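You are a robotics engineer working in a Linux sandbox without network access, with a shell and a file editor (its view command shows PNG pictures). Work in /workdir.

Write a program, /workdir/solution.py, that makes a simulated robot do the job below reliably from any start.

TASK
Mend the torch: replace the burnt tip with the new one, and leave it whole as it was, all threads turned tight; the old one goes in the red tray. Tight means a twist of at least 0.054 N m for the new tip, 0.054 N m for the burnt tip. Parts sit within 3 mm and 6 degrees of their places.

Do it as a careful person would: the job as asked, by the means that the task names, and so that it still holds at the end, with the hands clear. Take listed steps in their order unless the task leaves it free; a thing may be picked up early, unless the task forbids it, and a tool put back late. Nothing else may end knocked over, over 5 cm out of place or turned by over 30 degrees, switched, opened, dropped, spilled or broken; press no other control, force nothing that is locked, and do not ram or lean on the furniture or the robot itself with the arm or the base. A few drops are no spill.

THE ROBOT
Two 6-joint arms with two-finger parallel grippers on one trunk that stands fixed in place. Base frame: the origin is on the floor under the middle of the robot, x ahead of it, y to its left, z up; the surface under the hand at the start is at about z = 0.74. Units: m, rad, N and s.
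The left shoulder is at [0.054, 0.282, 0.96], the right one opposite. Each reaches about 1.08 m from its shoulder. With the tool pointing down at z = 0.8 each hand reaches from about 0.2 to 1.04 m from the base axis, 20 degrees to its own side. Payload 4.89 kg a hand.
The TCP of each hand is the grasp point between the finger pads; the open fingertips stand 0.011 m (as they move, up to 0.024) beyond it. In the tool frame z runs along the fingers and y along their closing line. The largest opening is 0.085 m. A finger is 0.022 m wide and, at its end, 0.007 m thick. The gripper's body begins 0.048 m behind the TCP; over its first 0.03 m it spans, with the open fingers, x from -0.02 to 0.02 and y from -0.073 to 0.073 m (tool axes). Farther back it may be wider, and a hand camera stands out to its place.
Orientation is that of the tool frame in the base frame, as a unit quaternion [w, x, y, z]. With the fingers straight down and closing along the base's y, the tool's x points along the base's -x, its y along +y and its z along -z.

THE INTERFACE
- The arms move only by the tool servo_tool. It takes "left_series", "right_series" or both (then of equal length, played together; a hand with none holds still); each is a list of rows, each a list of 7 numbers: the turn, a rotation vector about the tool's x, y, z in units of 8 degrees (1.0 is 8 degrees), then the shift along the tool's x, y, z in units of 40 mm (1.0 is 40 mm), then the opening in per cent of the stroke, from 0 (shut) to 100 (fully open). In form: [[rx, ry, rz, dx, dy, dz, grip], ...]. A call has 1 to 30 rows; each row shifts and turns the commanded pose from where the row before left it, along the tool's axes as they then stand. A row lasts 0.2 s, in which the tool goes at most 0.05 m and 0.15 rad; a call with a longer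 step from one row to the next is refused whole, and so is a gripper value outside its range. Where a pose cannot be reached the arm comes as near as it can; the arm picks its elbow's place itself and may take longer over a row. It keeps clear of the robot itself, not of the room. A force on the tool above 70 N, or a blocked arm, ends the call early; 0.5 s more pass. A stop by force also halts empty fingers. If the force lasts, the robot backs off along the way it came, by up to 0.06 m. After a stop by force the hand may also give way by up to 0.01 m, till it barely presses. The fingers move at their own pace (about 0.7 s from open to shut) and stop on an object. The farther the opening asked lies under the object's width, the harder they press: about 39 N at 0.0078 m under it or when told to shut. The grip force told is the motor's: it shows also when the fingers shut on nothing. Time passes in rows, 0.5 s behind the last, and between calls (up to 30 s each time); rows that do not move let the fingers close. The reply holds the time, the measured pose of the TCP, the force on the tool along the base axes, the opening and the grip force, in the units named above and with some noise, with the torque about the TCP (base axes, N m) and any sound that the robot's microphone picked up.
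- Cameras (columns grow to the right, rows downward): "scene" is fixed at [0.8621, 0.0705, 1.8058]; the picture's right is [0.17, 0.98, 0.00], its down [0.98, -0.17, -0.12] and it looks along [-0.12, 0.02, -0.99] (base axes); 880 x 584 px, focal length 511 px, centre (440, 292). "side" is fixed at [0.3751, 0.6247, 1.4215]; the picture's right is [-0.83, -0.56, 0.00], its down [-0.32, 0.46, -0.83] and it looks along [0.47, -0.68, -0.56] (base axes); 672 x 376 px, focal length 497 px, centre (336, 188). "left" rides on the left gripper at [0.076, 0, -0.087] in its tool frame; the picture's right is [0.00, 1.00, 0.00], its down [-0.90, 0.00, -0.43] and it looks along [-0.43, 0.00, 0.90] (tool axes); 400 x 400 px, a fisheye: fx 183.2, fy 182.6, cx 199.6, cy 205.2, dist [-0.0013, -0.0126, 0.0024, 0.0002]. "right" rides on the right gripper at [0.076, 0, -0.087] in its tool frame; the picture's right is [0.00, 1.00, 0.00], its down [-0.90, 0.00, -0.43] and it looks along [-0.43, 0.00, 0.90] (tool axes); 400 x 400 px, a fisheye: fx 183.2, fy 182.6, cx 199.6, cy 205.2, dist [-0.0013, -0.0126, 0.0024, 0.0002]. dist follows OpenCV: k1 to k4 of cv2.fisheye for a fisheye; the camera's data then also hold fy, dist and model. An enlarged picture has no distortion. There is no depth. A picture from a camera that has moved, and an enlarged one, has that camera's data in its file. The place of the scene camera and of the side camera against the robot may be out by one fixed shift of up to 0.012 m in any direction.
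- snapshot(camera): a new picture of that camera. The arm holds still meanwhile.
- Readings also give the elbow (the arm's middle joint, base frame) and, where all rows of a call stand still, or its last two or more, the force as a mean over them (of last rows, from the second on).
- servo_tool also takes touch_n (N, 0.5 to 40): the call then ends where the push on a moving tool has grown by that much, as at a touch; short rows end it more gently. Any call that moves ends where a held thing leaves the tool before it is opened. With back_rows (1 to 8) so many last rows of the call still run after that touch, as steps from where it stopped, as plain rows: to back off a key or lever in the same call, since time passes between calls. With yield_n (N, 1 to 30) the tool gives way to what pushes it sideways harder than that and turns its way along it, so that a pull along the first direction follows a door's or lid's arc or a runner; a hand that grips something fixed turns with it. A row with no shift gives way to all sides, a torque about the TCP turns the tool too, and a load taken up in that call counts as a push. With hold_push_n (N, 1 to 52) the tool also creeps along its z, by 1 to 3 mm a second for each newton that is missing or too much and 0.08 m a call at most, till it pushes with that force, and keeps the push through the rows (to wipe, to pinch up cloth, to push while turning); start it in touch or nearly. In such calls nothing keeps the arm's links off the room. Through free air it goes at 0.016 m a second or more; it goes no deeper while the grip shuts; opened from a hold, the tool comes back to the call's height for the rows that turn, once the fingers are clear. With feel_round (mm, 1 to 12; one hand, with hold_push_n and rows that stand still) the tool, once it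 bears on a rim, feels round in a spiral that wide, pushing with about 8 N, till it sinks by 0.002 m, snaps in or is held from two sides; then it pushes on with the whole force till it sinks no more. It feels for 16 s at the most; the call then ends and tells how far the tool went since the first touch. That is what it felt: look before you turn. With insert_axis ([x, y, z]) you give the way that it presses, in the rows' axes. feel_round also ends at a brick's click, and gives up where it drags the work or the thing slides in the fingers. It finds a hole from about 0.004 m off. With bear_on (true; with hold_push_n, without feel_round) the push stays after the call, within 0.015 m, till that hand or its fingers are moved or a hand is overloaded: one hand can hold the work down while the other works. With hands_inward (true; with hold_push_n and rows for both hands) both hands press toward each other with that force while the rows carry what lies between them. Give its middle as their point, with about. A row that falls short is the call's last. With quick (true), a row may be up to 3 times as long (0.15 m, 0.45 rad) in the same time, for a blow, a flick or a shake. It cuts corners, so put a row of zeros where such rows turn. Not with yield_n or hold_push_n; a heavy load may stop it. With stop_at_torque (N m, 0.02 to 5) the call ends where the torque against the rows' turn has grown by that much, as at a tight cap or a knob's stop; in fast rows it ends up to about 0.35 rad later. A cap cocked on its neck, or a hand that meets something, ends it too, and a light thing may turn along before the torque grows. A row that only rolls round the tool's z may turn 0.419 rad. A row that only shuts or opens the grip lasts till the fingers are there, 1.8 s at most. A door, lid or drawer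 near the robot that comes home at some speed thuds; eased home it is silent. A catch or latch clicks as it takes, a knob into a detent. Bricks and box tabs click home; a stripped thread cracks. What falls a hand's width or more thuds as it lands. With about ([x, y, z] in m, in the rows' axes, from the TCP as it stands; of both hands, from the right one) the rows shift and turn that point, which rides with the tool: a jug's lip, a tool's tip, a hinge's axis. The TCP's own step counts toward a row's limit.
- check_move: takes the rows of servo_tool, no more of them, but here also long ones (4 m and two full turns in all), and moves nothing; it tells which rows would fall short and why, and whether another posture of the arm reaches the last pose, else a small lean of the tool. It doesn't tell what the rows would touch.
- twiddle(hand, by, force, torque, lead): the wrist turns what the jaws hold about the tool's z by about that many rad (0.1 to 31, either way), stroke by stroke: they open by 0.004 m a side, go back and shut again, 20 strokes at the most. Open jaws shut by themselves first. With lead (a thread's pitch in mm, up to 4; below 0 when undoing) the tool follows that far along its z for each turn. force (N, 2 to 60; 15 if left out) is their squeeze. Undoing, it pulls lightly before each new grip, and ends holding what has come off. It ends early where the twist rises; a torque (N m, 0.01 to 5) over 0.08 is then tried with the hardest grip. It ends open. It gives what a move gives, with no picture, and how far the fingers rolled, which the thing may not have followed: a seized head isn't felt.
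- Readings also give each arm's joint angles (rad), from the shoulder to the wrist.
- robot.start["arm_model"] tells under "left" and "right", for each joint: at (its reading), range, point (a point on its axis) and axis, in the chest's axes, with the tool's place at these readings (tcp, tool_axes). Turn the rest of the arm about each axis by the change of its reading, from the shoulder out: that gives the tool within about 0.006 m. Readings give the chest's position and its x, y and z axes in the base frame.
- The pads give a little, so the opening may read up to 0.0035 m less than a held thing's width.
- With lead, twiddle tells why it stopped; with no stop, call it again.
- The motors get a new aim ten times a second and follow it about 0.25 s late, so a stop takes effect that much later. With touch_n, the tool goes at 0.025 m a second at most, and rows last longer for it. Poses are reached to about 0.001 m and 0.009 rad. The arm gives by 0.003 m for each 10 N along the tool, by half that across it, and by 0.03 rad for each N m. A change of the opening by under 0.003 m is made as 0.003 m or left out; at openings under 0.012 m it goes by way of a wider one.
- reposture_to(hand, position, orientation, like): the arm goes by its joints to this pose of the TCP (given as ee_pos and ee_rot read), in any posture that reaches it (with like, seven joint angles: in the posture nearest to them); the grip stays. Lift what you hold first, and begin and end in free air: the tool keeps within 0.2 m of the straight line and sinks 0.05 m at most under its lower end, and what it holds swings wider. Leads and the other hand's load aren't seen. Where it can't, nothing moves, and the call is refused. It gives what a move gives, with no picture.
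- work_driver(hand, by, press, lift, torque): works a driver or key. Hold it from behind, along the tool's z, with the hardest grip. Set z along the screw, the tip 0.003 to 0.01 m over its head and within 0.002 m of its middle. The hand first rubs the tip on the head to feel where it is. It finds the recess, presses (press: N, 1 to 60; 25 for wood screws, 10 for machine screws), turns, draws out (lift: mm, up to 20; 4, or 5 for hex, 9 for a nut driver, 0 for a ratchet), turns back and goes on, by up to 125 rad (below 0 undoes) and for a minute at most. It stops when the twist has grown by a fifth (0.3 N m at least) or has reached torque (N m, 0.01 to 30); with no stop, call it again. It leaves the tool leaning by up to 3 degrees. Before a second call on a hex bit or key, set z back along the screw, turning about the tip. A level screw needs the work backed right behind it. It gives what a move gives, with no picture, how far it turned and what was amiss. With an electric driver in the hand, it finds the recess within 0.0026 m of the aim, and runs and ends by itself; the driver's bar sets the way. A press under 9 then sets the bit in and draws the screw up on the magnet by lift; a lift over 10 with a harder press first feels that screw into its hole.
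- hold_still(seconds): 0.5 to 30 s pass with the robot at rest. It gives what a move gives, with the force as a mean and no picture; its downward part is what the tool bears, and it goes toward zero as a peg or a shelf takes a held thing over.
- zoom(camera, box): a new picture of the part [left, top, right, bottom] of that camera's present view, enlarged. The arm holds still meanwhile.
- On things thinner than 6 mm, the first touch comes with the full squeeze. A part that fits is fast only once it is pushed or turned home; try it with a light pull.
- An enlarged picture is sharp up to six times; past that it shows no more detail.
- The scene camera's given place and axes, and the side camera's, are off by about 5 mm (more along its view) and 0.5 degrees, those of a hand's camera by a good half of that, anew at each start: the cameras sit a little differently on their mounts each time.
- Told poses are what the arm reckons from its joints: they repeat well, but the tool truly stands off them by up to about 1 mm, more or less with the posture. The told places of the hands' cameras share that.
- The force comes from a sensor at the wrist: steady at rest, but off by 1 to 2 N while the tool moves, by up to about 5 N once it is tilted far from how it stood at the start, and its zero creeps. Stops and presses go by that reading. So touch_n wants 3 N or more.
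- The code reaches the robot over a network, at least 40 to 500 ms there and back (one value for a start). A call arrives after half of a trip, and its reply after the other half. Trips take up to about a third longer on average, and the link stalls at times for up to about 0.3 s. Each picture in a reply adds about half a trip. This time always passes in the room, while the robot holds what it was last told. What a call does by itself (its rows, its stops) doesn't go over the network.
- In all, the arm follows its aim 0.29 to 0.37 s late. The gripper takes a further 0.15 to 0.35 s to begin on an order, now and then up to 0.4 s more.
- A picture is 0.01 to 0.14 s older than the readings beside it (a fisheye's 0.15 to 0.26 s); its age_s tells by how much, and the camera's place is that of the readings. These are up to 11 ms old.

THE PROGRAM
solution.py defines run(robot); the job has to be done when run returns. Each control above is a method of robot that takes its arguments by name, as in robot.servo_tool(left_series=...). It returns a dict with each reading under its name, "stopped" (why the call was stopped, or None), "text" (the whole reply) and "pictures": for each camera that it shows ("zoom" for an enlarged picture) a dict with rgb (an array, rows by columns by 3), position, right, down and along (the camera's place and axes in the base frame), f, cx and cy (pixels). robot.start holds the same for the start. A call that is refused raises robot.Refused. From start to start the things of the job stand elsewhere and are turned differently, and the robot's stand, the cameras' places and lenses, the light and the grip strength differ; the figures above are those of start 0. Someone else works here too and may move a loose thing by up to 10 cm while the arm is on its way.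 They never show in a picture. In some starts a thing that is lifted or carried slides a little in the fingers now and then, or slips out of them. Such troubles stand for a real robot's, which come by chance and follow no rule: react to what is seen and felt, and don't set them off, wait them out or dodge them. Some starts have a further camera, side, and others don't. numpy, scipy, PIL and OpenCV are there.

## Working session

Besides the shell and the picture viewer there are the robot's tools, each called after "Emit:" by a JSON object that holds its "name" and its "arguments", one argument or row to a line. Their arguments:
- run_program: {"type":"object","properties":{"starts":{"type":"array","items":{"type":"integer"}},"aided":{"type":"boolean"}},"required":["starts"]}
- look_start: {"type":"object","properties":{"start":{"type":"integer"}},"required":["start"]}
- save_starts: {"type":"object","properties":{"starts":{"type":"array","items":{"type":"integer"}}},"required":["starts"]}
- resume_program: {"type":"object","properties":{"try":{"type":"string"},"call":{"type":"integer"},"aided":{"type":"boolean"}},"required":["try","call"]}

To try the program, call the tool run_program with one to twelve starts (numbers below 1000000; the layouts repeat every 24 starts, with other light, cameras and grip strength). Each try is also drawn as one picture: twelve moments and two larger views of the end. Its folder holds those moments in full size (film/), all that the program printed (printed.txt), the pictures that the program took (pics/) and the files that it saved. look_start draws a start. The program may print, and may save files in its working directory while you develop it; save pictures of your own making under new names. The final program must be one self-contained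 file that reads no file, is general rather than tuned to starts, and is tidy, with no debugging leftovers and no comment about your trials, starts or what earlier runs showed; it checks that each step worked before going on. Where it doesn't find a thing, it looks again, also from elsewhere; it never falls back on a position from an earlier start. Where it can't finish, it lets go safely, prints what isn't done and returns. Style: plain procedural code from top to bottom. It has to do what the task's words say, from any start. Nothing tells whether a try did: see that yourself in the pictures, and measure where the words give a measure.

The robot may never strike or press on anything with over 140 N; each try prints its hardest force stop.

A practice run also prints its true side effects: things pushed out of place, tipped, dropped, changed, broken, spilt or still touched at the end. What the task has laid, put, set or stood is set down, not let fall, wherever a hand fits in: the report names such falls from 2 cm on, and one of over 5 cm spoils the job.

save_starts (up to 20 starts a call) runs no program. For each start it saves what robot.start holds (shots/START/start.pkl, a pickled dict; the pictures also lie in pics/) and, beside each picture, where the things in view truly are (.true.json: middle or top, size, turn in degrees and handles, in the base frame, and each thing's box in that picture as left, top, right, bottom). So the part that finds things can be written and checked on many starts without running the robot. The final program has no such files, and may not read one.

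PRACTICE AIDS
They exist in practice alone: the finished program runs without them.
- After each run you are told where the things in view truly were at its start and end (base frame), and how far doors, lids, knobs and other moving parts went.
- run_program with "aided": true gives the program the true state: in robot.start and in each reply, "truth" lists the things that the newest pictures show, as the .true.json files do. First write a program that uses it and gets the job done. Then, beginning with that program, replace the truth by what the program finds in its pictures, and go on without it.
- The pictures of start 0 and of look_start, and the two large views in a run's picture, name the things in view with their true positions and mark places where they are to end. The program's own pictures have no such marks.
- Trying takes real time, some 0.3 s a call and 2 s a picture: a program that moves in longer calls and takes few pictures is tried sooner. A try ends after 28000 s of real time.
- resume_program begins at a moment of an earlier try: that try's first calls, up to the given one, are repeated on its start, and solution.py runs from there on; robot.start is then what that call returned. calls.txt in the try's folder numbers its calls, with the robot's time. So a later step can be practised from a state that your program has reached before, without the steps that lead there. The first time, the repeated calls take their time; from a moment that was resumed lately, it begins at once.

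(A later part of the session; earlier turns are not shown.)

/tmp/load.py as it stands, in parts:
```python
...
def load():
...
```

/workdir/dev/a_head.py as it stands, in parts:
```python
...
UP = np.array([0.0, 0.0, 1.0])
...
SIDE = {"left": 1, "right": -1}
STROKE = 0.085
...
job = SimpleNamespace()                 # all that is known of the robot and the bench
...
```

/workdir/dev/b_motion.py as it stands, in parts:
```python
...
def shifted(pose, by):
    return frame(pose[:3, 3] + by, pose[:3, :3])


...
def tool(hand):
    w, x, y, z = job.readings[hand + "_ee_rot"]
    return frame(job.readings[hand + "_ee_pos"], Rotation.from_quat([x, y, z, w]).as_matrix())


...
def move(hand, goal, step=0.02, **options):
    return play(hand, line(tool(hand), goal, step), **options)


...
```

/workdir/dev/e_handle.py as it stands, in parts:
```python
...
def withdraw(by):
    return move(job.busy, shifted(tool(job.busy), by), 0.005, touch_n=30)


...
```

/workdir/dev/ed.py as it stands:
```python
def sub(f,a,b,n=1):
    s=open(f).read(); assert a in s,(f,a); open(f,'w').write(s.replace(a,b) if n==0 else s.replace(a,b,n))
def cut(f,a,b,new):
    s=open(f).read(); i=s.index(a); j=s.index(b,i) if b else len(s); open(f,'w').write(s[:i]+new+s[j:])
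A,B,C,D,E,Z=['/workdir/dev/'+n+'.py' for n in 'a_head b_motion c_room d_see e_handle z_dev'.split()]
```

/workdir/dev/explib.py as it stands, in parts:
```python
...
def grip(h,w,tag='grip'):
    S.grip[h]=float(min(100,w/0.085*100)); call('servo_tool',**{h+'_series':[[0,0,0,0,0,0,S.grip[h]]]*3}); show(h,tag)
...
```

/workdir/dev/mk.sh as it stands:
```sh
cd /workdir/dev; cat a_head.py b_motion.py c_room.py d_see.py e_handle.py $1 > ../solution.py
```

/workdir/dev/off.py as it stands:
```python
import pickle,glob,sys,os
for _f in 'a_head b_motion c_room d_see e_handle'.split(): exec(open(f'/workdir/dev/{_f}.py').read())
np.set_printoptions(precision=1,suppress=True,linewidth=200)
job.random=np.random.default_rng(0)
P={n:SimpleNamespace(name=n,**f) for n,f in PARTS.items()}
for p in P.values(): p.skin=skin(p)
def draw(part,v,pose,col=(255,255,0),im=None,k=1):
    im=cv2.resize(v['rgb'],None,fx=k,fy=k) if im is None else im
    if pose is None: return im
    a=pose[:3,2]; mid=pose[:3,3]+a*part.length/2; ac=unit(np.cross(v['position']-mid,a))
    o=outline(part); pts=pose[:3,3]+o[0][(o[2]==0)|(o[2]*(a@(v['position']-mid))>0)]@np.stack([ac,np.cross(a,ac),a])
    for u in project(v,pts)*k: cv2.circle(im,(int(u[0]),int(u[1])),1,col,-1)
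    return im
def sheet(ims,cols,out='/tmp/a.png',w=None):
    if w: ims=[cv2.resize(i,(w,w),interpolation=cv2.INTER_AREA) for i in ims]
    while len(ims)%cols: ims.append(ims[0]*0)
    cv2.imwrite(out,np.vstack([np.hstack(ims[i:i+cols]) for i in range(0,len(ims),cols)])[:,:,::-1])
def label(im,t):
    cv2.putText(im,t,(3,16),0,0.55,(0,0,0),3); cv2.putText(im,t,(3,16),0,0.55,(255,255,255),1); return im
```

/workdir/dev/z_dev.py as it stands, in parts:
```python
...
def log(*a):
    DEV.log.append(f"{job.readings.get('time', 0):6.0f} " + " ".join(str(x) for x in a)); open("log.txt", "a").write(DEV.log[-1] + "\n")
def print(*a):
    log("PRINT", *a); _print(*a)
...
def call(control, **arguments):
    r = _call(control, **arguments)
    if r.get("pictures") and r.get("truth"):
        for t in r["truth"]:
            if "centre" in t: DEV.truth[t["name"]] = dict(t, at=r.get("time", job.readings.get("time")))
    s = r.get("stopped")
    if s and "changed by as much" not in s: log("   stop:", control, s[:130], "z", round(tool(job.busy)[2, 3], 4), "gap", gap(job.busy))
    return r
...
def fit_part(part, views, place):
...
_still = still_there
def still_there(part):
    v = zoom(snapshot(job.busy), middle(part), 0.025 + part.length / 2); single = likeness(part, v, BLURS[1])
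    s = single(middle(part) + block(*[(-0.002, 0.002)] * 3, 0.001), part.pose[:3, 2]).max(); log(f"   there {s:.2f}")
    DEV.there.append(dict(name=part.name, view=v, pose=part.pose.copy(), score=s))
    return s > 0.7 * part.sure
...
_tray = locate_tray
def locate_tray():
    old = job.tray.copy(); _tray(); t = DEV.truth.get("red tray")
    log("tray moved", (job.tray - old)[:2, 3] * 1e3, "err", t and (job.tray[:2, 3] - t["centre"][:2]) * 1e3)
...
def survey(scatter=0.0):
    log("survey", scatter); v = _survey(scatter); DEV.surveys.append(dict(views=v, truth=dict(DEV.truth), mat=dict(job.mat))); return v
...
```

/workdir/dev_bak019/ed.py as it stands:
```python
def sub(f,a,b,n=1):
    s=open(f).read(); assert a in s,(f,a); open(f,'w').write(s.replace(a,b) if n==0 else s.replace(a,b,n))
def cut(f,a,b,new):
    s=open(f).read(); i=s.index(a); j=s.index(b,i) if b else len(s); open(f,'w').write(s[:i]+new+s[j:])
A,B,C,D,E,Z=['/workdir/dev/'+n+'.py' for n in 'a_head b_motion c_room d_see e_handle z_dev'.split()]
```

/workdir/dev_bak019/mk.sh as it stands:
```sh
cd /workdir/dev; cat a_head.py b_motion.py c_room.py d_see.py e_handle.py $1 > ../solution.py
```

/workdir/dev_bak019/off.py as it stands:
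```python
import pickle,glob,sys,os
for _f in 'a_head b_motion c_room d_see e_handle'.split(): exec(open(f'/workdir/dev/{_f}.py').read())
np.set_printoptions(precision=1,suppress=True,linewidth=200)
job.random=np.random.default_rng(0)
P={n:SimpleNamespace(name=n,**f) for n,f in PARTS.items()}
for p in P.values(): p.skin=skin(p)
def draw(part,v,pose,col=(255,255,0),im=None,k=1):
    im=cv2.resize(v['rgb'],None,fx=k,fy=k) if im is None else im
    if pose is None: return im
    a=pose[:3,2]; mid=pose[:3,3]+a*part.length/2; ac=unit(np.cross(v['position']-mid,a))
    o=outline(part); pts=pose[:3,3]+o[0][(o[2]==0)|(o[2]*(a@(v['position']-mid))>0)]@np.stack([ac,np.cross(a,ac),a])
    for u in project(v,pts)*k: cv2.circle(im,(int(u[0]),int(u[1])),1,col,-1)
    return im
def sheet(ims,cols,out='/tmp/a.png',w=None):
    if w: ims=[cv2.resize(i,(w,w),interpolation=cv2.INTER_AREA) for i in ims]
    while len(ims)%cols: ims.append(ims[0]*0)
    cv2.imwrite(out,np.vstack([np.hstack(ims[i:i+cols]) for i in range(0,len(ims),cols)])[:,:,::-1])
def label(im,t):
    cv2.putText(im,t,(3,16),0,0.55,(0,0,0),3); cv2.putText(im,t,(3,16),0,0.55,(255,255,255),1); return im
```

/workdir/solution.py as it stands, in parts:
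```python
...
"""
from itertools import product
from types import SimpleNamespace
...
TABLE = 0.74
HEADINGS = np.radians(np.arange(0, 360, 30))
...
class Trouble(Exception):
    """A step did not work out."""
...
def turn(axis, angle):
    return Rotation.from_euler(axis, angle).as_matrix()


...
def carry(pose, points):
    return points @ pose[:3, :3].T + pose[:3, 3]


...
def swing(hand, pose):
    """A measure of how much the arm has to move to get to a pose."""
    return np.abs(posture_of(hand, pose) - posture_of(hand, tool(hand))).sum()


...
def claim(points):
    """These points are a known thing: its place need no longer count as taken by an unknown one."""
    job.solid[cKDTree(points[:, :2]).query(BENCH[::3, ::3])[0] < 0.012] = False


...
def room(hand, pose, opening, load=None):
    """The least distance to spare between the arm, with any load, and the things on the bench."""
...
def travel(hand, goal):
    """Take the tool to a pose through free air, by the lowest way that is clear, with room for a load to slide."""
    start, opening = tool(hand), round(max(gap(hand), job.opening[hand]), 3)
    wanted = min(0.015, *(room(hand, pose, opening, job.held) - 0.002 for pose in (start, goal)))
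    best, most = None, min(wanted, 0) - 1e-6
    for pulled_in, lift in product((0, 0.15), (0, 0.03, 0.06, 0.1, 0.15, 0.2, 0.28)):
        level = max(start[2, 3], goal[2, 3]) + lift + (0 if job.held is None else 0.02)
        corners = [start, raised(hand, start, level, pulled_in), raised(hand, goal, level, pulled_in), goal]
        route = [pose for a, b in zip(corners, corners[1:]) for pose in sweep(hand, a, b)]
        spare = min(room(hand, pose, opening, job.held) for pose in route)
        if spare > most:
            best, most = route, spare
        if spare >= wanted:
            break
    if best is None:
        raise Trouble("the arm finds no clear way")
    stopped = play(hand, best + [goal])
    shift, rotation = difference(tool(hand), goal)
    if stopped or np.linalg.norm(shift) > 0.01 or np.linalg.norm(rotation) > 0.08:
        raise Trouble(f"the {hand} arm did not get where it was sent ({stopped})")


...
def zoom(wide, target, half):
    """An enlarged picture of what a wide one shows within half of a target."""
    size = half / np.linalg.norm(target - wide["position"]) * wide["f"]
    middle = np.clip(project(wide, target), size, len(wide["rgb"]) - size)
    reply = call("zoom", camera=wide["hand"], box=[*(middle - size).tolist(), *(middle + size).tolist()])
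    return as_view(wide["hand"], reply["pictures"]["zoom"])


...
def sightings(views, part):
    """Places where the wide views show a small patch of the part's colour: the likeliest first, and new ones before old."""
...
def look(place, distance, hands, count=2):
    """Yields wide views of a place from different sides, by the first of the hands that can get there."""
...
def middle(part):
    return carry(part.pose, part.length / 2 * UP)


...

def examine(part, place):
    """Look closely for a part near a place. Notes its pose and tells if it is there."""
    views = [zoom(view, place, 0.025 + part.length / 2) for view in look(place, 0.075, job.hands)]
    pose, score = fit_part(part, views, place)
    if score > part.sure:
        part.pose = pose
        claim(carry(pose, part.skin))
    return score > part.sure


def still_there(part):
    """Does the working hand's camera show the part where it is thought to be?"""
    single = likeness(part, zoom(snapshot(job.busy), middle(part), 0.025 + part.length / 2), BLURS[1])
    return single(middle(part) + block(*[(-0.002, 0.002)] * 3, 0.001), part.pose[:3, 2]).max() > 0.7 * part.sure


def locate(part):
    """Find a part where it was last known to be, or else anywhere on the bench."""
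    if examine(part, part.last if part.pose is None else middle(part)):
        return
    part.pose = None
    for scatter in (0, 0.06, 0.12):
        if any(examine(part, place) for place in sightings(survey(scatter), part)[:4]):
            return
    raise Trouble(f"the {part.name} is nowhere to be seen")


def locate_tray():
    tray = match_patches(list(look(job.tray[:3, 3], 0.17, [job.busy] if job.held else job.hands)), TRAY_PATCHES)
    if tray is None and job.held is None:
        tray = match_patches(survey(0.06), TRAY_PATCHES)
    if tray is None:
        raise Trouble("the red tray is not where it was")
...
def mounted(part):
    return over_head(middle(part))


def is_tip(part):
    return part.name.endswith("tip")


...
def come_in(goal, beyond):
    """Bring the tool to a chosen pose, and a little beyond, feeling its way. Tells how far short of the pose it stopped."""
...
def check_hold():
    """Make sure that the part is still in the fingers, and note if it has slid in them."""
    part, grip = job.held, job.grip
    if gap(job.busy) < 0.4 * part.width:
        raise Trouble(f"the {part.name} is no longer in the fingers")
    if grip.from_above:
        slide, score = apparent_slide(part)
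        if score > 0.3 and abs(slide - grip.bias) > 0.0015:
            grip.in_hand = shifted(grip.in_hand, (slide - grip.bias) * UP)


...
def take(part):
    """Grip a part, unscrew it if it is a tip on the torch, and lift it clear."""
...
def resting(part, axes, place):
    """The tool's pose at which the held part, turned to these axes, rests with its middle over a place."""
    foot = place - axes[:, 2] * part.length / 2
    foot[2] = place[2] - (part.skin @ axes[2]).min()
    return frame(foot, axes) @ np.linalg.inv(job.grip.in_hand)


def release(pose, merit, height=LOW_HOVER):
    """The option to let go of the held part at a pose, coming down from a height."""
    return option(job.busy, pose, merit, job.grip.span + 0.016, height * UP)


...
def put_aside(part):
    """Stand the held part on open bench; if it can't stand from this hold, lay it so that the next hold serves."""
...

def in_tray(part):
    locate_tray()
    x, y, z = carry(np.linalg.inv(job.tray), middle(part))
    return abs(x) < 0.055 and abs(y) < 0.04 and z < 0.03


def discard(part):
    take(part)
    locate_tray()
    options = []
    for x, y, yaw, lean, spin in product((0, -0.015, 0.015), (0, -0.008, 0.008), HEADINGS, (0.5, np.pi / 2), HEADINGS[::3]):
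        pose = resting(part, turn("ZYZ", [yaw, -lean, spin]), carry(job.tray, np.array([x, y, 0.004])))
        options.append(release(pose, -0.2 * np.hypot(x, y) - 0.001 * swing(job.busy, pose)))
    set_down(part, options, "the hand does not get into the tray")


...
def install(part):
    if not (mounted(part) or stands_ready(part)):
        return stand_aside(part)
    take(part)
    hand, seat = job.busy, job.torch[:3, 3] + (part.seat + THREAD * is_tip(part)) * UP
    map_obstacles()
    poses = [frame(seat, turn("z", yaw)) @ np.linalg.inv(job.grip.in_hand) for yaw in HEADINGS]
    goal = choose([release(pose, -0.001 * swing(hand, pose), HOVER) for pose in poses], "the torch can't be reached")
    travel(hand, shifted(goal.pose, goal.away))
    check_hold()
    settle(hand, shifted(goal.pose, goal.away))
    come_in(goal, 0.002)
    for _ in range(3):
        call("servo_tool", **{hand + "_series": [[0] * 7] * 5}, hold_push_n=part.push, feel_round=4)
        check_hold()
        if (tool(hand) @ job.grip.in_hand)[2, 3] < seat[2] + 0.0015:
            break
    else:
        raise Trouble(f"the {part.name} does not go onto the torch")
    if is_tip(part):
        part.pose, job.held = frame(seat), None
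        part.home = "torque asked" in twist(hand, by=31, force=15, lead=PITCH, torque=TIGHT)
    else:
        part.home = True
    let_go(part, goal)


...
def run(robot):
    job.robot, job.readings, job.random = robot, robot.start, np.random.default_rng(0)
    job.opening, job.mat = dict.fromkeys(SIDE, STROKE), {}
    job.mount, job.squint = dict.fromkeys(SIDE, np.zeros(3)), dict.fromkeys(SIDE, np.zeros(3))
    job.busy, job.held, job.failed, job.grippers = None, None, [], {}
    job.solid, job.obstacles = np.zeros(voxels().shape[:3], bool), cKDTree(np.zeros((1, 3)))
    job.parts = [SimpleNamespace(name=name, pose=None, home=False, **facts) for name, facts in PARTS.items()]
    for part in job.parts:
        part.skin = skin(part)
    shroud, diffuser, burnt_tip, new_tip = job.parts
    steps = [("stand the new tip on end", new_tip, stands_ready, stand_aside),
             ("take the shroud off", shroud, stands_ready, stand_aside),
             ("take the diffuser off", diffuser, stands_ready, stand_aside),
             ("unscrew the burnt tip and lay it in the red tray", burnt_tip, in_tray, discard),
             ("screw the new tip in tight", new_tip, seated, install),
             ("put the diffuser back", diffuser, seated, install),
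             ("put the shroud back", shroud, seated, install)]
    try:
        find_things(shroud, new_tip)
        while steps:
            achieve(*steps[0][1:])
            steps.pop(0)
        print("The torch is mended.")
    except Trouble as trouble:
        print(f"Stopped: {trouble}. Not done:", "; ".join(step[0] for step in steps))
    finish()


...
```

View /workdir/runs/020_start12/film.png

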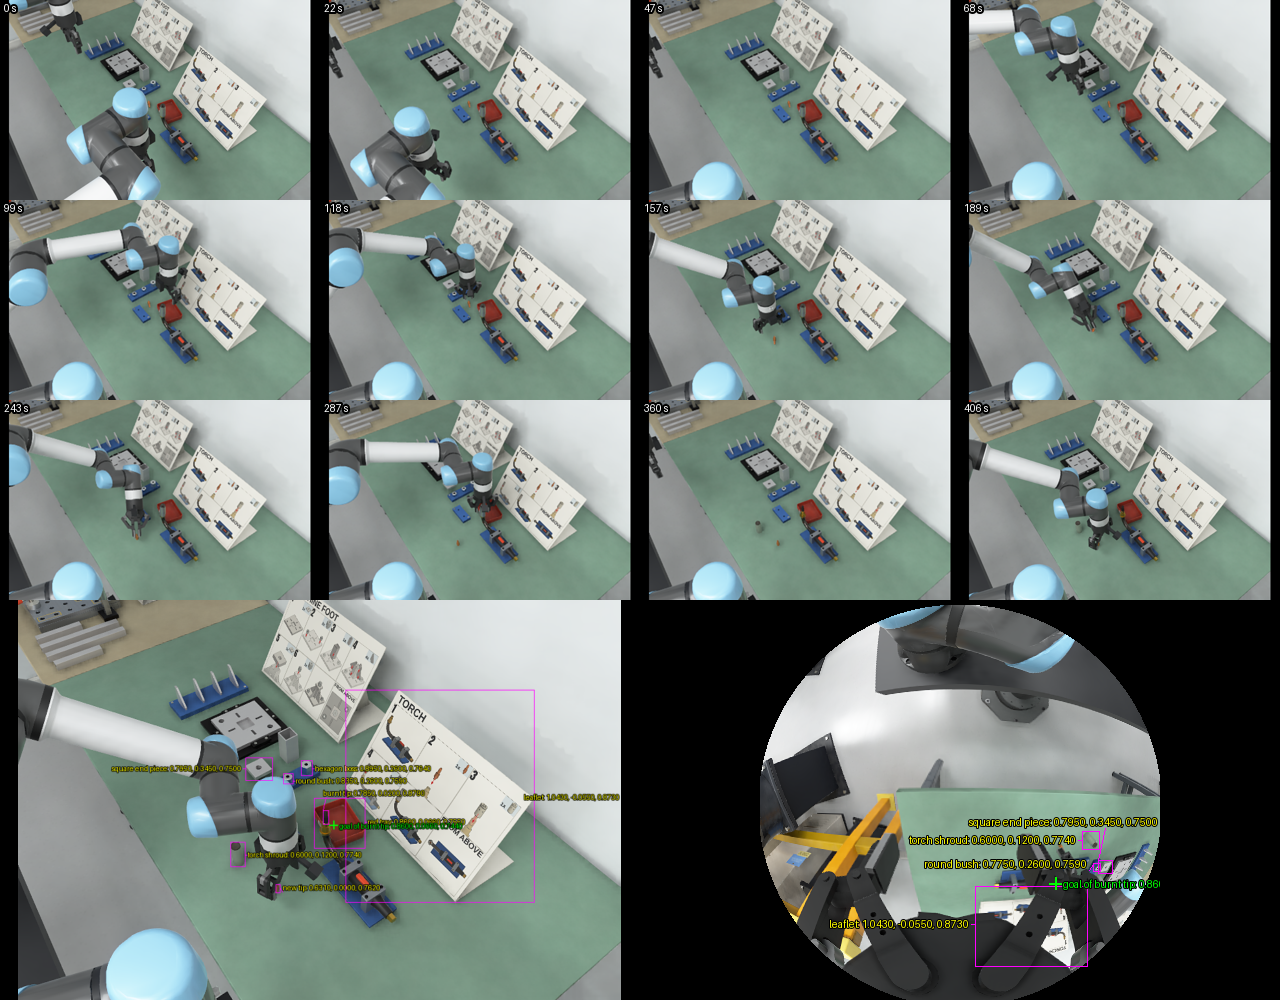

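```bash
cd /workdir; sed -n 30,42p runs/020_start12/log.txt | cut -c1-170; awk '$0 ~ /(29[0-9]|30[0-9])\./' runs/020_start12/calls.txt | cut -c1-220 | head -30; head -3 runs/020_start12/calls.txt | cut -c1-200; cat dev/showhand.py; ls runs/020_start12/pics | tail -60 | tr '\n' ' '
```

```text
   278    grip left span 0.027 open 0.043 stands True room 8.1 away [ 0.  0. 80.] axis in hand [   0.    0. -100.] cpu 0
   283    there 1.11
   292    slide 1.8 score 0.73 bias 0.0
   296    held left shroud gap 0.027 off(tool) [-0.2 -0.4 -0.1] tilt 0/0 tcp [784.5  20.  957.4]
   296    slide 2.0 score 0.64 bias 1.8
   296 put_aside shroud
   302    held left shroud gap 0.027 off(tool) [-0.1 -0.   0. ] tilt 0/0 tcp [599.9 119.9 832.5]
   302    slide 1.5 score 0.61 bias 1.8
   308    held left shroud gap 0.027 off(tool) [ 0.1  0.3 -0.2] tilt 0/0 tcp [600.3 119.9 782.3]
   308    slide 1.8 score 0.69 bias 1.8
   321 fit shroud 1.08 err [0.  0.8 0.5] yaw -0/-90.0 tilt 0/0 at [600. 120. 774.]
   334 fit diffuser 0.32 err [ 182.7 -104.7   96.2] yaw -0/-90.0 tilt 0/0 at [601. 120. 757.]
   334    FIT BAD
147 290.3 s servo_tool
148 292.2 s servo_tool
149 292.2 s snapshot
150 292.3 s zoom
151 296.3 s servo_tool
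152 296.3 s snapshot
153 296.4 s zoom
154 296.5 s snapshot
155 296.5 s zoom
156 301.8 s servo_tool
157 301.9 s snapshot
158 301.9 s zoom
159 302.0 s snapshot
160 302.1 s zoom
161 304.7 s servo_tool
162 307.9 s servo_tool
163 307.9 s snapshot
164 308.0 s zoom
165 308.1 s snapshot
166 308.1 s zoom
167 309.9 s servo_tool
1 6.6 s servo_tool
2 8.5 s servo_tool
3 8.5 s snapshot
exec(open('/workdir/dev/off.py').read())
D=pickle.load(open(sys.argv[1]+'/dev.pkl','rb')); idx=[int(i) for i in sys.argv[2:]] or range(len(D['hands']))
sheet([label(draw(P[D['hands'][i]['name']],D['hands'][i]['view'],D['hands'][i]['tool']@D['hands'][i]['in_hand']),f"{i} {D['hands'][i]['name']}") for i in idx],4)
185_left.json 185_left.png 186_zoom.json 186_zoom.png 188_left.json 188_left.png 189_zoom.json 189_zoom.png 190_left.json 190_left.png 191_zoom.json 191_zoom.png 195_left.json 195_left.png 196_zoom.json 196_zoom.png 197_left.json 197_left.png 198_zoom.json 198_zoom.png 202_left.json 202_left.png 203_zoom.json 203_zoom.png 206_left.json 206_left.png 207_zoom.json 207_zoom.png 209_left.json 209_left.png 210_zoom.json 210_zoom.png 212_left.json 212_left.png 213_zoom.json 213_zoom.png 216_left.json 216_left.png 218_left.json 218_left.png 220_left.json 220_left.png 222_left.json 222_left.png 227_right.json 227_right.png 229_right.json 229_right.png 231_right.json 231_right.png 234_right.json 234_right.png 238_left.json 238_left.png 239_zoom.json 239_zoom.png 242_left.json 242_left.png 243_zoom.json 243_zoom.png 
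```

```bash
cd /workdir; cat > /tmp/s.py <<'EOF'
exec(open('/workdir/dev/off.py').read())
ims=[]
for n in (177,179,182,184,186,189,191,196,198,203,207,210,213):
    f=glob.glob(f'runs/020_start12/pics/{n}_zoom.png')
    if f: ims.append(label(cv2.imread(f[0])[:,:,::-1].copy(),str(n)))
print(len(ims)); sheet(ims,4,w=400)
EOF
python /tmp/s.py; ls runs/020_start12/pics | grep zoom.png | tr '\n' ' '
```

```text
10
005_zoom.png 013_zoom.png 042_zoom.png 046_zoom.png 051_zoom.png 054_zoom.png 059_zoom.png 063_zoom.png 067_zoom.png 077_zoom.png 081_zoom.png 085_zoom.png 091_zoom.png 095_zoom.png 099_zoom.png 111_zoom.png 116_zoom.png 123_zoom.png 129_zoom.png 133_zoom.png 136_zoom.png 144_zoom.png 148_zoom.png 155_zoom.png 161_zoom.png 164_zoom.png 168_zoom.png 171_zoom.png 174_zoom.png 181_zoom.png 184_zoom.png 186_zoom.png 189_zoom.png 191_zoom.png 196_zoom.png 198_zoom.png 203_zoom.png 207_zoom.png 210_zoom.png 213_zoom.png 239_zoom.png 243_zoom.png 
```

View /tmp/a.png

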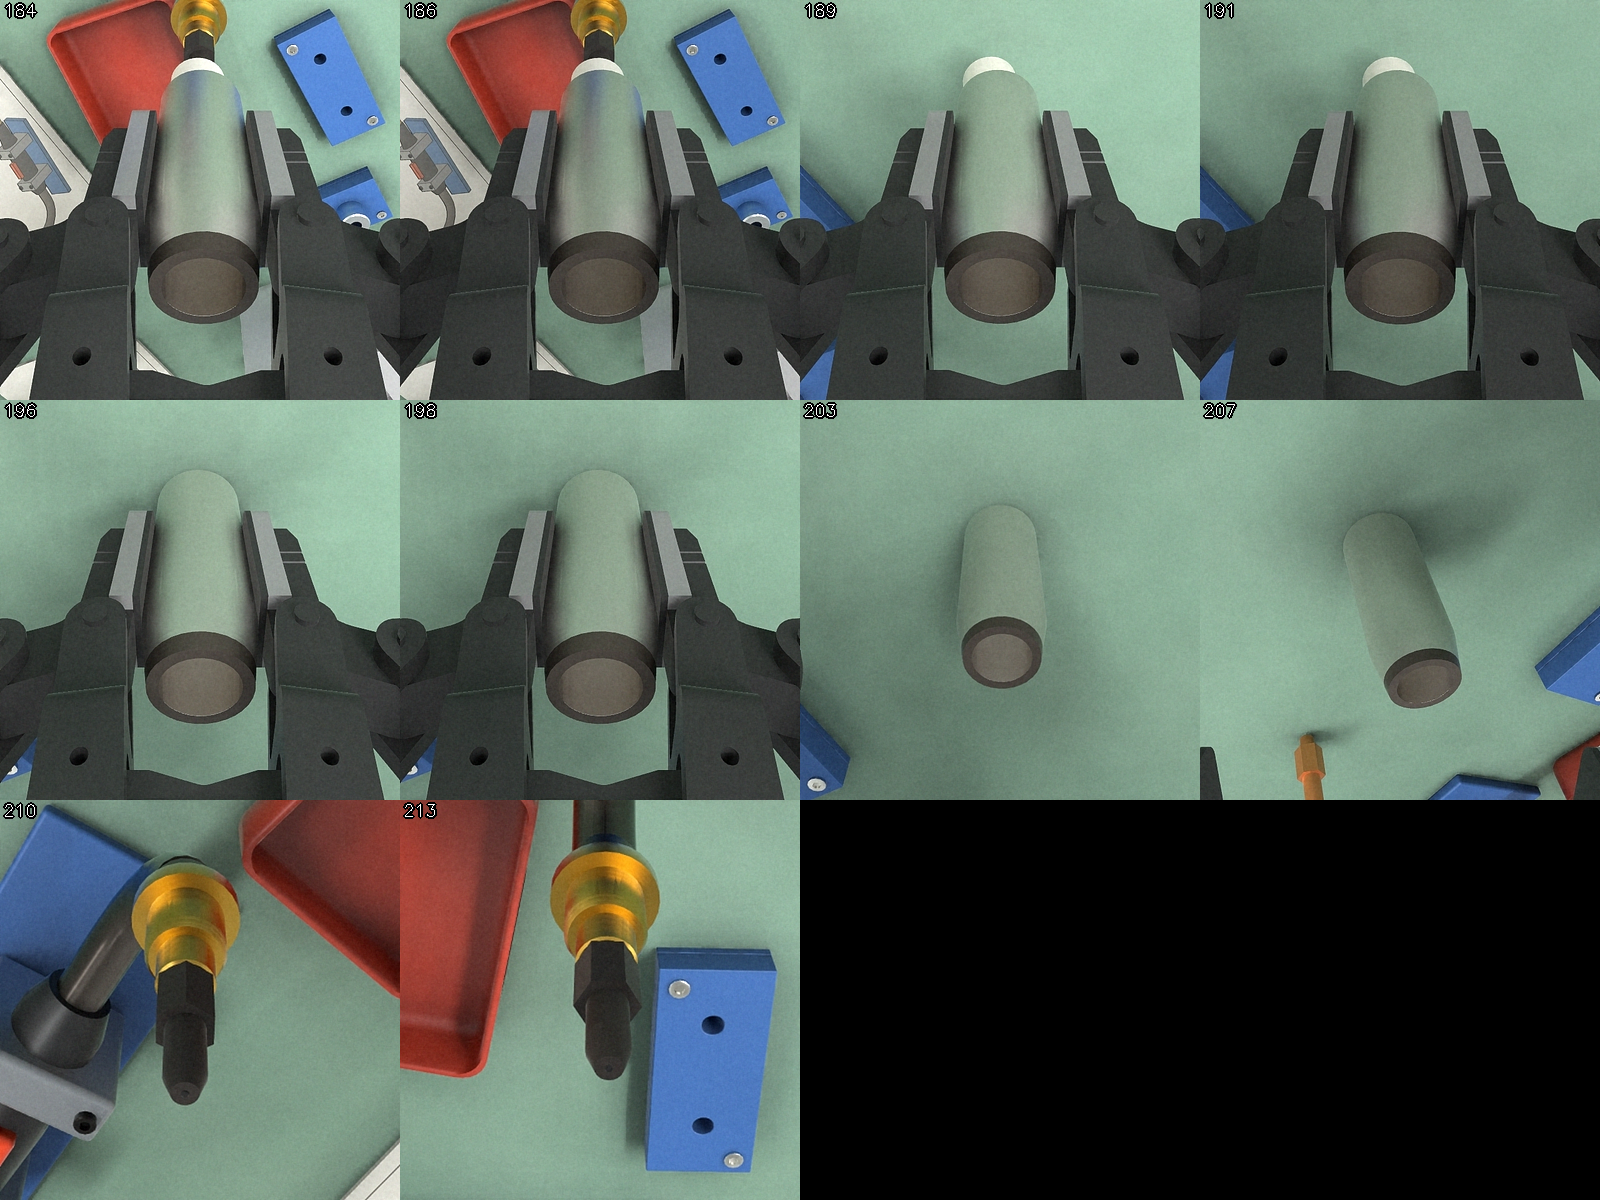

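```bash
cd /workdir; cat > dev/x1.py <<'EOF'

np.set_printoptions(precision=1, suppress=True, linewidth=200)
def setup(robot, hand, opening):
    job.robot, job.readings, job.random = robot, robot.start, np.random.default_rng(0)
    job.opening = dict.fromkeys(SIDE, STROKE); job.opening[hand] = opening
    job.mount, job.squint = dict.fromkeys(SIDE, np.zeros(3)), dict.fromkeys(SIDE, np.zeros(3)); job.busy = hand
def show(tag, hand):
    r = call("snapshot", camera=hand); f = job.readings
    print(tag, tool(hand)[:3, 3] * 1e3, "F", np.array(f[hand + "_contact_force"]), [(t["name"][:5], np.array(t["centre"]) * 1e3, t["tilt"]) for t in r["truth"] if t["name"] in ("torch shroud", "gas diffuser") and "centre" in t])
def run(robot):
    hand = "left"; setup(robot, hand, 0.0); call("hold_still", seconds=0.5)
    home = tool(hand); show("start", hand)
    for k in range(4):
        print(withdraw(0.08 * UP)); show("up", hand)
        move(hand, shifted(home, 0.0 * UP), 0.005, touch_n=25); show("down", hand)
    for k in range(8):
        withdraw(0.01 * UP); show("step", hand)
EOF
sh dev/mk.sh x1.py
```

```text
(no output)
```

Emit:
{"name": "resume_program", "arguments": {
  "try": "020_start12",
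  "call": 150,
  "aided": true
}}

```text
start 12: the program ran to its end; ended at 337 s after 34 calls; force stops 0; side effects: torch nozzle is still touched; picture: runs/021_start12/film.png
truly, at the start (base frame, m): new tip middle [0.808, 0.171, 0.746], turned -116.0 degrees; torch shroud middle [0.785, 0.02, 0.87], turned -90.0 degrees; red tray top [0.86, 0.066, 0.744], turned -101.0 degrees
truly, at the end (base frame, m): gas diffuser middle [0.785, 0.02, 0.87], turned -90.0 degrees; new tip middle [0.631, 0.0, 0.762], turned -60.0 degrees; torch shroud middle [0.785, 0.02, 0.949], turned -90.0 degrees; burnt tip middle [0.785, 0.02, 0.879], turned -90.0 degrees; red tray top [0.86, 0.066, 0.744], turned -101.0 degrees; red tray middle [0.86, 0.066, 0.755], turned -101.0 degrees; leaflet middle [1.043, -0.055, 0.873], turned -91.0 degrees; round bush middle [0.775, 0.26, 0.759], turned -90.0 degrees; round bush middle [0.835, 0.26, 0.759], turned -90.0 degrees; hexagon boss middle [0.895, 0.26, 0.764], turned -90.0 degrees; upright square tube middle [0.895, 0.345, 0.785], turned -90.0 degrees; square end piece middle [0.795, 0.345, 0.75], turned -90.0 degrees
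start [784.6  19.5 877.1] F [ 0.8 -0.8  0.9] [('torch', array([785.,  20., 870.]), 0)]
None
up [784.6  20.2 957.3] F [-0.2 -0.3 -1.4] [('gas d', array([785.,  20., 870.]), 0), ('torch', array([785.,  20., 949.]), 0)]
down [784.8  19.7 882.2] F [-0.9  0.   9.2] [('torch', array([785.,  20., 874.]), 0)]
None
up [784.6  19.8 957.2] F [-0.1 -0.2 -2. ] [('gas d', array([785.,  20., 870.]), 0), ('torch', array([785.,  20., 949.]), 0)]
down [784.7  19.7 882.3] F [-1.5  0.6  9.4] [('torch', array([785.,  20., 874.]), 0)]
None
up [784.6  19.8 957.9] F [ 0.  -0.2 -1.7] [('gas d', array([785.,  20., 870.]), 0), ('torch', array([785.,  20., 950.]), 0)]
down [784.8  19.7 881.8] F [-2.2  0.3 11.2] [('torch', array([785.,  20., 874.]), 0)]
None
up [784.7  19.9 955.2] F [ 0.2 -0.4 -2.1] [('gas d', array([785.,  20., 870.]), 0), ('torch', array([785.,  20., 948.]), 0)]
down [785.   19.7 882.2] F [-1.8  0.1  8.8] [('torch', array([785.,  20., 874.]), 0)]
step [784.8  19.5 885.5] F [ 0.2 -0.5 -4.4] [('torch', array([785.,  20., 878.]), 0)]
step [785.1  19.6 897. ] F [-0.5 -0.3 -1.6] [('torch', array([785.,  20., 889.]), 0)]
step [784.9  19.7 907. ] F [-0.7 -0.4 -1.8] [('torch', array([785.,  20., 899.]), 0)]
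step [785.   19.6 916.9] F [ 0.2 -0.5 -1.6] [('gas d', array([785.,  20., 870.]), 0), ('torch', array([785.,  20., 909.]), 0)]
step [784.3  20.2 926.9] F [ 0.4 -1.1 -1.5] [('gas d', array([785.,  20., 870.]), 0), ('torch', array([784.,  20., 919.]), 0)]
step [784.3  19.8 936.4] F [-0.1 -0.1 -1.8] [('gas d', array([785.,  20., 870.]), 0), ('torch', array([785.,  20., 929.]), 0)]
step [784.3  20.2 946.6] F [ 0.2  0.  -1.5] [('gas d', array([785.,  20., 870.]), 0), ('torch', array([785.,  20., 939.]), 0)]
step [784.5  20.1 956.6] F [-0.2  0.3 -1.5] [('gas d', array([785.,  20., 870.]), 0), ('torch', array([785.,  20., 949.]), 0)]
```

```bash
cd /workdir; cat dev/showfit.py; cat > /tmp/s.py <<'EOF'
exec(open('/workdir/dev/off.py').read())
ims=[]
for r in sorted(glob.glob('runs/0[12][0789]_start*/dev.pkl')):
    for f in pickle.load(open(r,'rb'))['fits']:
        if f['name']=='burnt tip' and f['truth'] and f['truth']['centre'][2]<.8:
            for v in f['views']: ims.append(label(draw(P['burnt tip'],v,f['pose']),f"{r[5:16]} {f['score']:.2f}"))
print(len(ims)); sheet(ims,6,w=280)
EOF
python /tmp/s.py
```

```text
exec(open('/workdir/dev/off.py').read())
D=pickle.load(open(sys.argv[1]+'/dev.pkl','rb')); idx=[int(i) for i in sys.argv[2:]] or range(len(D['fits']))
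ims=[label(draw(P[D['fits'][i]['name']],v,D['fits'][i]['pose']),f"{i} {D['fits'][i]['name']} {D['fits'][i]['score']:.2f}") for i in idx for v in D['fits'][i]['views']]
sheet(ims,4 if len(ims)<=12 else 6,w=None if len(ims)<=12 else 300)
16
```

View /tmp/a.png

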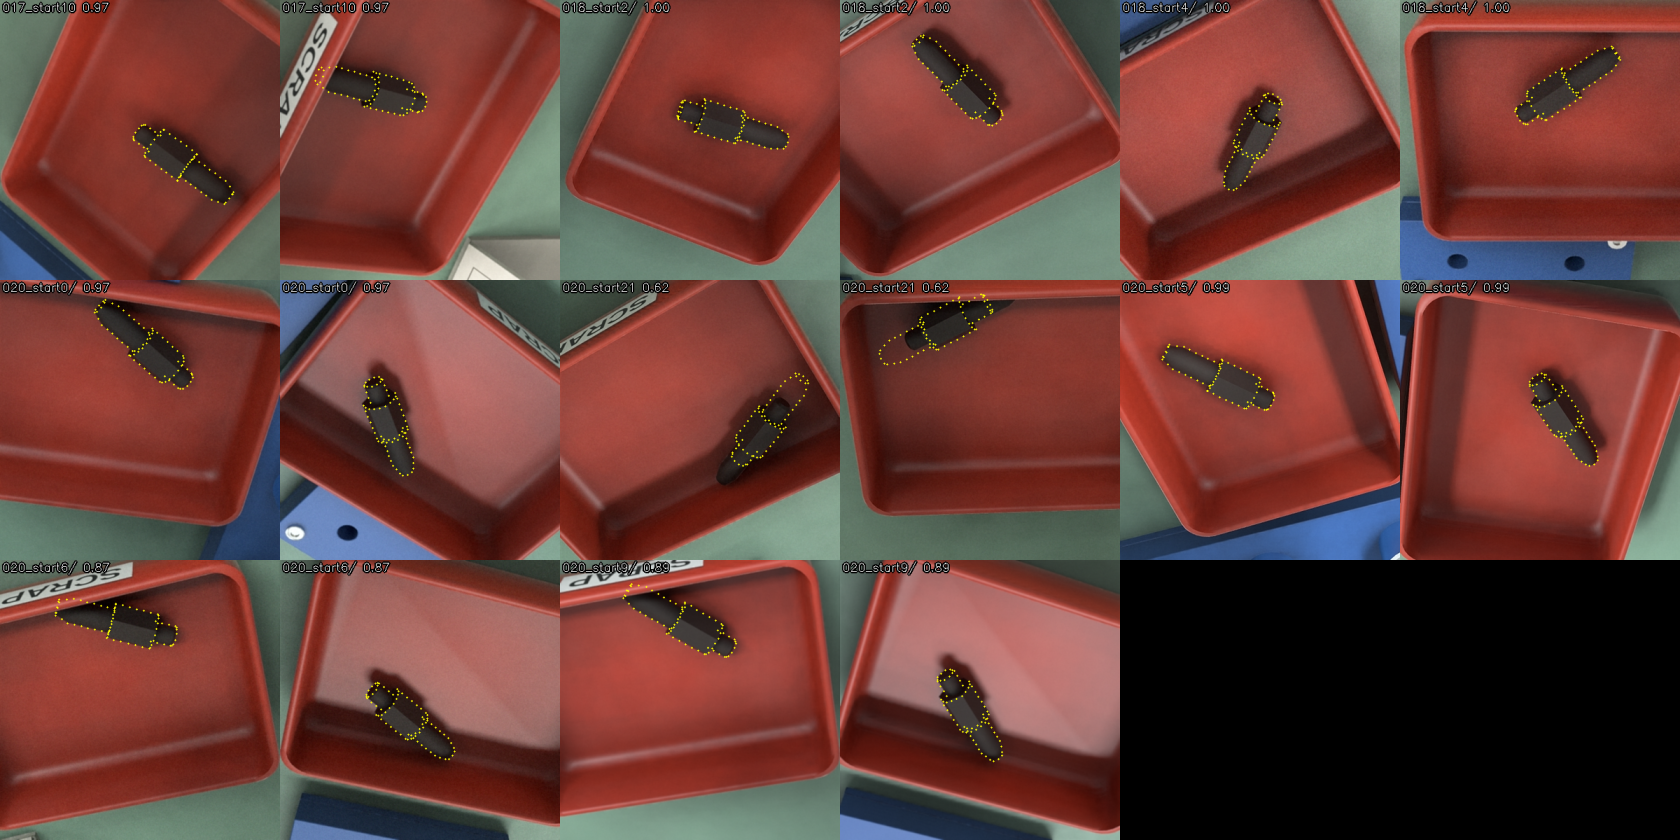

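```bash
cd /workdir; cat > /tmp/e.py <<'EOF'
exec(open('/workdir/dev/ed.py').read())
sub(A,'from itertools import product','from contextlib import suppress\nfrom itertools import product')
sub(C,'''    wanted = min(0.015, *(room(hand, pose, opening, job.held) - 0.002 for pose in (start, goal)))
''','''
    def least_room(poses):
        return min(min(room(hand, pose, opening, job.held), pose[2, 3] - TABLE - 0.065) for pose in poses)

    wanted = min(0.015, least_room([start, goal]) - 0.002)
''')
sub(C,'''        spare = min(room(hand, pose, opening, job.held) for pose in route)
''','''        spare = least_room(route)
''')
sub(E,'abs(slide - grip.bias) > 0.0015','abs(slide - grip.bias) > 0.0035')
sub(E,'''[2, 3] < seat[2] + 0.0015:''','''[2, 3] < seat[2] + (0.0015 if is_tip(part) else 0.004):''')
cut(D,'def examine(part, place):','def still_there','''def examine(part, place):
    """Look closely for a part near a place, and again if it seems to be off to one side. Notes its pose and tells if it is there."""
    for _ in range(2):
        views = [zoom(view, place, 0.025 + part.length / 2) for view in look(place, 0.075, job.hands)]
        pose, score = fit_part(part, views, place)
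        aim, place = place, carry(pose, part.length / 2 * UP)
        if not 0.4 < score < 0.85 or np.linalg.norm(place - aim) < 0.01:
            break
    if score > part.sure:
        part.pose = pose
        claim(carry(pose, part.skin))
    return score > part.sure


''')
cut(D,'def locate(part):','def locate_tray','''def locate(part):
    """Find a part where it was last known to be, or else anywhere on the bench."""
    if part.pose is not None:
        part.last = middle(part)
    if examine(part, part.last):
        return
    part.pose = None
    for scatter in (0, 0.06, 0.12):
        for place in sightings(survey(scatter), part)[:4]:
            with suppress(Trouble):
                if examine(part, place):
                    return
    raise Trouble(f"the {part.name} is nowhere to be seen")


''')
sub(E,'''def in_tray(part):''','''def take_shroud_off(shroud):
    """The diffuser can wedge in the shroud's mouth and come along. Pushed back onto the torch, it comes free."""
    diffuser = job.parts[1]
    take(shroud)
    for _ in range(3):
        if not mounted(shroud) or still_there(diffuser):
            break
        come_in(job.grip, 0)
        withdraw(job.grip.away)
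    put_aside(shroud)


def in_tray(part):''')
sub(E,'''("take the shroud off", shroud, stands_ready, stand_aside)''','''("take the shroud off", shroud, stands_ready, take_shroud_off)''')
sub(E,'''HEADINGS, (0.5, np.pi / 2), HEADINGS[::3]):
        pose = resting(part, turn("ZYZ", [yaw, -lean, spin]), carry(job.tray, np.array([x, y, 0.004])))
        options.append(release(pose, -0.2 * np.hypot(x, y) - 0.001 * swing(job.busy, pose)))''','''HEADINGS, (0.5, 0.8, np.pi / 2), HEADINGS[::3]):
        pose = resting(part, turn("ZYZ", [yaw, -lean, spin]), carry(job.tray, np.array([x, y, 0.004])))
        options.append(release(pose, 0.02 * lean - 0.2 * np.hypot(x, y) - 0.001 * swing(job.busy, pose)))''')
sub(Z,'log(f"   there {s:.2f}")','log(f"   there {part.name} {s:.2f}")')
EOF
python /tmp/e.py && sh dev/mk.sh z_dev.py && python -c "import ast;ast.parse(open('/workdir/solution.py').read())"
```

```text
(no output)
```

Emit:
{"name": "run_program", "arguments": {
  "starts": [1,3,7,8,18,22],
  "aided": true
}}

```text
start 1: the program ran to its end; ended at 1006 s after 402 calls; force stops 0; side effects: none; picture: runs/022_start1/film.png
truly, at the start (base frame, m): new tip middle [0.678, 0.101, 0.746], turned 5.0 degrees; torch shroud middle [0.785, -0.03, 0.87], turned -90.0 degrees; burnt tip middle [0.785, -0.03, 0.879], turned -90.0 degrees; red tray top [0.854, 0.026, 0.744], turned -99.0 degrees; round bush middle [0.775, 0.21, 0.759], turned -90.0 degrees; square end piece middle [0.795, 0.295, 0.75], turned -90.0 degrees; round bush middle [0.835, 0.21, 0.759], turned -90.0 degrees
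truly, at the end (base frame, m): gas diffuser middle [0.785, -0.029, 0.87], turned -59.0 degrees; new tip middle [0.785, -0.03, 0.879], turned 152.0 degrees; torch shroud middle [0.785, -0.03, 0.87], turned -90.0 degrees; burnt tip middle [0.885, 0.027, 0.75], turned 180.0 degrees; red tray top [0.854, 0.026, 0.744], turned -99.0 degrees
The torch is mended.

start 3: the program ran to its end; ended at 898 s after 359 calls; force stops 0; side effects: none; picture: runs/022_start3/film.png
truly, at the start (base frame, m): gas diffuser middle [0.835, 0.02, 0.87], turned -90.0 degrees; new tip middle [0.674, 0.058, 0.746], turned -110.0 degrees; torch shroud middle [0.835, 0.02, 0.87], turned -90.0 degrees; burnt tip middle [0.835, 0.02, 0.879], turned -90.0 degrees; red tray top [0.887, 0.109, 0.744], turned -5.0 degrees; round bush middle [0.825, 0.26, 0.759], turned -90.0 degrees; square end piece middle [0.845, 0.345, 0.75], turned -90.0 degrees; round bush middle [0.885, 0.26, 0.759], turned -90.0 degrees; upright square tube middle [0.945, 0.345, 0.785], turned -90.0 degrees
truly, at the end (base frame, m): gas diffuser middle [0.836, 0.02, 0.87], turned -89.0 degrees; new tip middle [0.835, 0.02, 0.879], turned 121.0 degrees; torch shroud middle [0.835, 0.02, 0.869], turned -90.0 degrees; burnt tip middle [0.911, 0.126, 0.75], turned 27.0 degrees; red tray top [0.887, 0.109, 0.744], turned -5.0 degrees
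solution.py:1132: RuntimeWarning: invalid value encountered in arccos
  if t: log("   held", hand, part.name, "gap", gap(hand), "off(tool)", (t["centre"] - mid) @ tool(hand)[:3, :3] * 1e3, f"tilt {np.degrees(np.arccos(want[2,2])):.0f}/{t['tilt']}", "tcp", tool(hand)[:3, 3] * 1e3)
The torch is mended.

start 7: the program ran to its end; ended at 895 s after 404 calls; force stops 0; side effects: none; picture: runs/022_start7/film.png
truly, at the start (base frame, m): new tip middle [0.599, 0.053, 0.746], turned 9.0 degrees; torch shroud middle [0.785, 0.02, 0.87], turned -90.0 degrees; red tray top [0.87, 0.071, 0.744], turned 160.0 degrees; round bush middle [0.775, 0.26, 0.759], turned -90.0 degrees; square end piece middle [0.795, 0.345, 0.75], turned -90.0 degrees
truly, at the end (base frame, m): gas diffuser middle [0.784, 0.02, 0.87], turned -90.0 degrees; new tip middle [0.785, 0.02, 0.879], turned 151.0 degrees; torch shroud middle [0.785, 0.02, 0.87], turned -83.0 degrees; burnt tip middle [0.891, 0.085, 0.75], turned 29.0 degrees; red tray top [0.87, 0.071, 0.744], turned 160.0 degrees
The torch is mended.

start 8: the program ran to its end; ended at 882 s after 354 calls; force stops 0; side effects: none; picture: runs/022_start8/film.png
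truly, at the start (base frame, m): gas diffuser middle [0.835, 0.07, 0.87], turned -90.0 degrees; new tip middle [0.692, 0.081, 0.746], turned 79.0 degrees; torch shroud middle [0.835, 0.07, 0.87], turned -90.0 degrees; burnt tip middle [0.835, 0.07, 0.879], turned -90.0 degrees; red tray top [0.908, 0.14, 0.744], turned 146.0 degrees; round bush middle [0.825, 0.31, 0.759], turned -90.0 degrees
truly, at the end (base frame, m): gas diffuser middle [0.835, 0.07, 0.87], turned -91.0 degrees; new tip middle [0.835, 0.07, 0.879], turned -90.0 degrees; torch shroud middle [0.835, 0.07, 0.87], turned -61.0 degrees; burnt tip middle [0.918, 0.147, 0.75], turned 108.0 degrees; red tray top [0.908, 0.14, 0.744], turned 146.0 degrees
The torch is mended.

start 18: the program ran to its end; ended at 989 s after 362 calls; force stops 0; side effects: none; picture: runs/022_start18/film.png
truly, at the start (base frame, m): new tip middle [0.674, 0.093, 0.746], turned 178.0 degrees; torch shroud middle [0.785, 0.07, 0.87], turned -90.0 degrees; red tray top [0.814, 0.147, 0.744], turned 82.0 degrees; round bush middle [0.775, 0.31, 0.759], turned -90.0 degrees
truly, at the end (base frame, m): gas diffuser middle [0.785, 0.07, 0.87], turned -90.0 degrees; new tip middle [0.785, 0.07, 0.879], turned -60.0 degrees; torch shroud middle [0.785, 0.07, 0.869], turned -89.0 degrees; burnt tip middle [0.782, 0.143, 0.75], turned 170.0 degrees; red tray top [0.814, 0.147, 0.744], turned 82.0 degrees
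The torch is mended.

start 22: the program ran to its end; ended at 910 s after 366 calls; force stops 0; side effects: none; picture: runs/022_start22/film.png
truly, at the start (base frame, m): new tip middle [0.66, 0.002, 0.746], turned -48.0 degrees; torch shroud middle [0.835, 0.02, 0.87], turned -90.0 degrees; burnt tip middle [0.835, 0.02, 0.879], turned -90.0 degrees; red tray top [0.87, 0.092, 0.744], turned -93.0 degrees
truly, at the end (base frame, m): gas diffuser middle [0.836, 0.02, 0.87], turned -91.0 degrees; new tip middle [0.835, 0.02, 0.879], turned 151.0 degrees; torch shroud middle [0.835, 0.02, 0.87], turned -90.0 degrees; burnt tip middle [0.88, 0.08, 0.75], turned -107.0 degrees; red tray top [0.87, 0.092, 0.744], turned -93.0 degrees
The torch is mended.
```

```bash
cd /workdir; for r in runs/022*/; do echo $r $(grep -h "there" $r/log.txt | awk '{print substr($3,1,3) $NF}') '|' $(grep " fit " $r/log.txt | sed 's/.*fit [a-z ]*\([0-9.]*\) err.*/\1/'); done; grep -h "BAD\|grip.*stands False" runs/022*/log.txt | cut -c1-150; grep -h "held burnt\|held.*burnt" runs/022*/log.txt | awk 'NR%3==0' | cut -c1-150; grep -h "end cpu" runs/022*/log.txt
```

```text
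runs/022_start1/ new0.99 new0.96 shr1.13 dif0.29 dif1.18 dif1.09 bur0.93 new0.96 dif1.23 shr1.01 | 0.99 1.02 0.88 1.14 1.02 1.04 0.81 1.02 0.97 0.86 0.96 0.78 1.09 1.07 0.98
runs/022_start18/ new1.09 shr1.19 dif1.10 dif1.25 bur0.97 new0.94 dif1.15 shr1.04 | 1.00 0.92 1.15 1.04 1.03 0.96 0.87 0.87 0.89 0.99 0.89 1.08 1.06 1.14
runs/022_start22/ new0.95 shr1.13 dif0.93 dif1.21 bur1.03 new0.93 dif0.96 shr1.07 | 0.99 0.94 1.17 1.13 1.05 0.90 1.01 0.95 0.96 0.91 0.88 1.11 1.07 1.18
runs/022_start3/ new1.00 shr0.98 dif0.76 dif1.19 bur0.90 new0.95 dif1.21 shr1.04 | 0.96 0.85 1.15 1.14 0.84 0.81 1.03 0.91 0.87 1.03 0.85 1.02 1.13 1.07
runs/022_start7/ new0.91 new0.97 shr1.08 dif1.05 dif1.22 bur0.99 new0.87 dif1.22 shr1.04 | 0.93 0.87 0.84 1.13 1.07 1.15 1.00 0.92 0.98 0.84 1.02 0.99 1.03 1.12 1.16
runs/022_start8/ new1.13 shr0.94 dif1.01 dif1.15 bur0.96 new0.89 dif1.20 shr1.05 | 1.01 0.89 1.14 1.12 1.03 0.92 0.93 0.99 0.89 1.02 0.87 1.09 1.07 1.17
   138    grip right span 0.012 open 0.028 stands False room 21.8 away [ 0.  0. 50.] axis in hand [100.   0.   0.] cpu 0
   114    grip left span 0.012 open 0.028 stands False room 30.0 away [ 0.  0. 50.] axis in hand [-100.   -0.    0.] cpu 0
   612    held right burnt tip gap 0.0124 off(tool) [-0.4 -0.1  0.9] tilt 29/29 tcp [865.2  31.1 777.1]
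   581    held left burnt tip gap 0.0124 off(tool) [ 0.3 -0.1  1.5] tilt 28/29 tcp [803.7 139.  777.7]
   550    held left burnt tip gap 0.0139 off(tool) [-0.2  0.2  0.8] tilt 29/29 tcp [864.2  80.5 777.2]
   521    held left burnt tip gap 0.0125 off(tool) [0.1 0.3 0.1] tilt 29/29 tcp [900.  111.5 776.5]
   539    held left burnt tip gap 0.0124 off(tool) [-0.7  0.1  2.1] tilt 29/30 tcp [881.4  71.7 777.5]
   514    held left burnt tip gap 0.0123 off(tool) [ 1.1 -0.4  0.3] tilt 29/29 tcp [918.5 138.5 776.1]
  1006 end cpu 91
   989 end cpu 83
   910 end cpu 82
   898 end cpu 80
   895 end cpu 90
   882 end cpu 83
```

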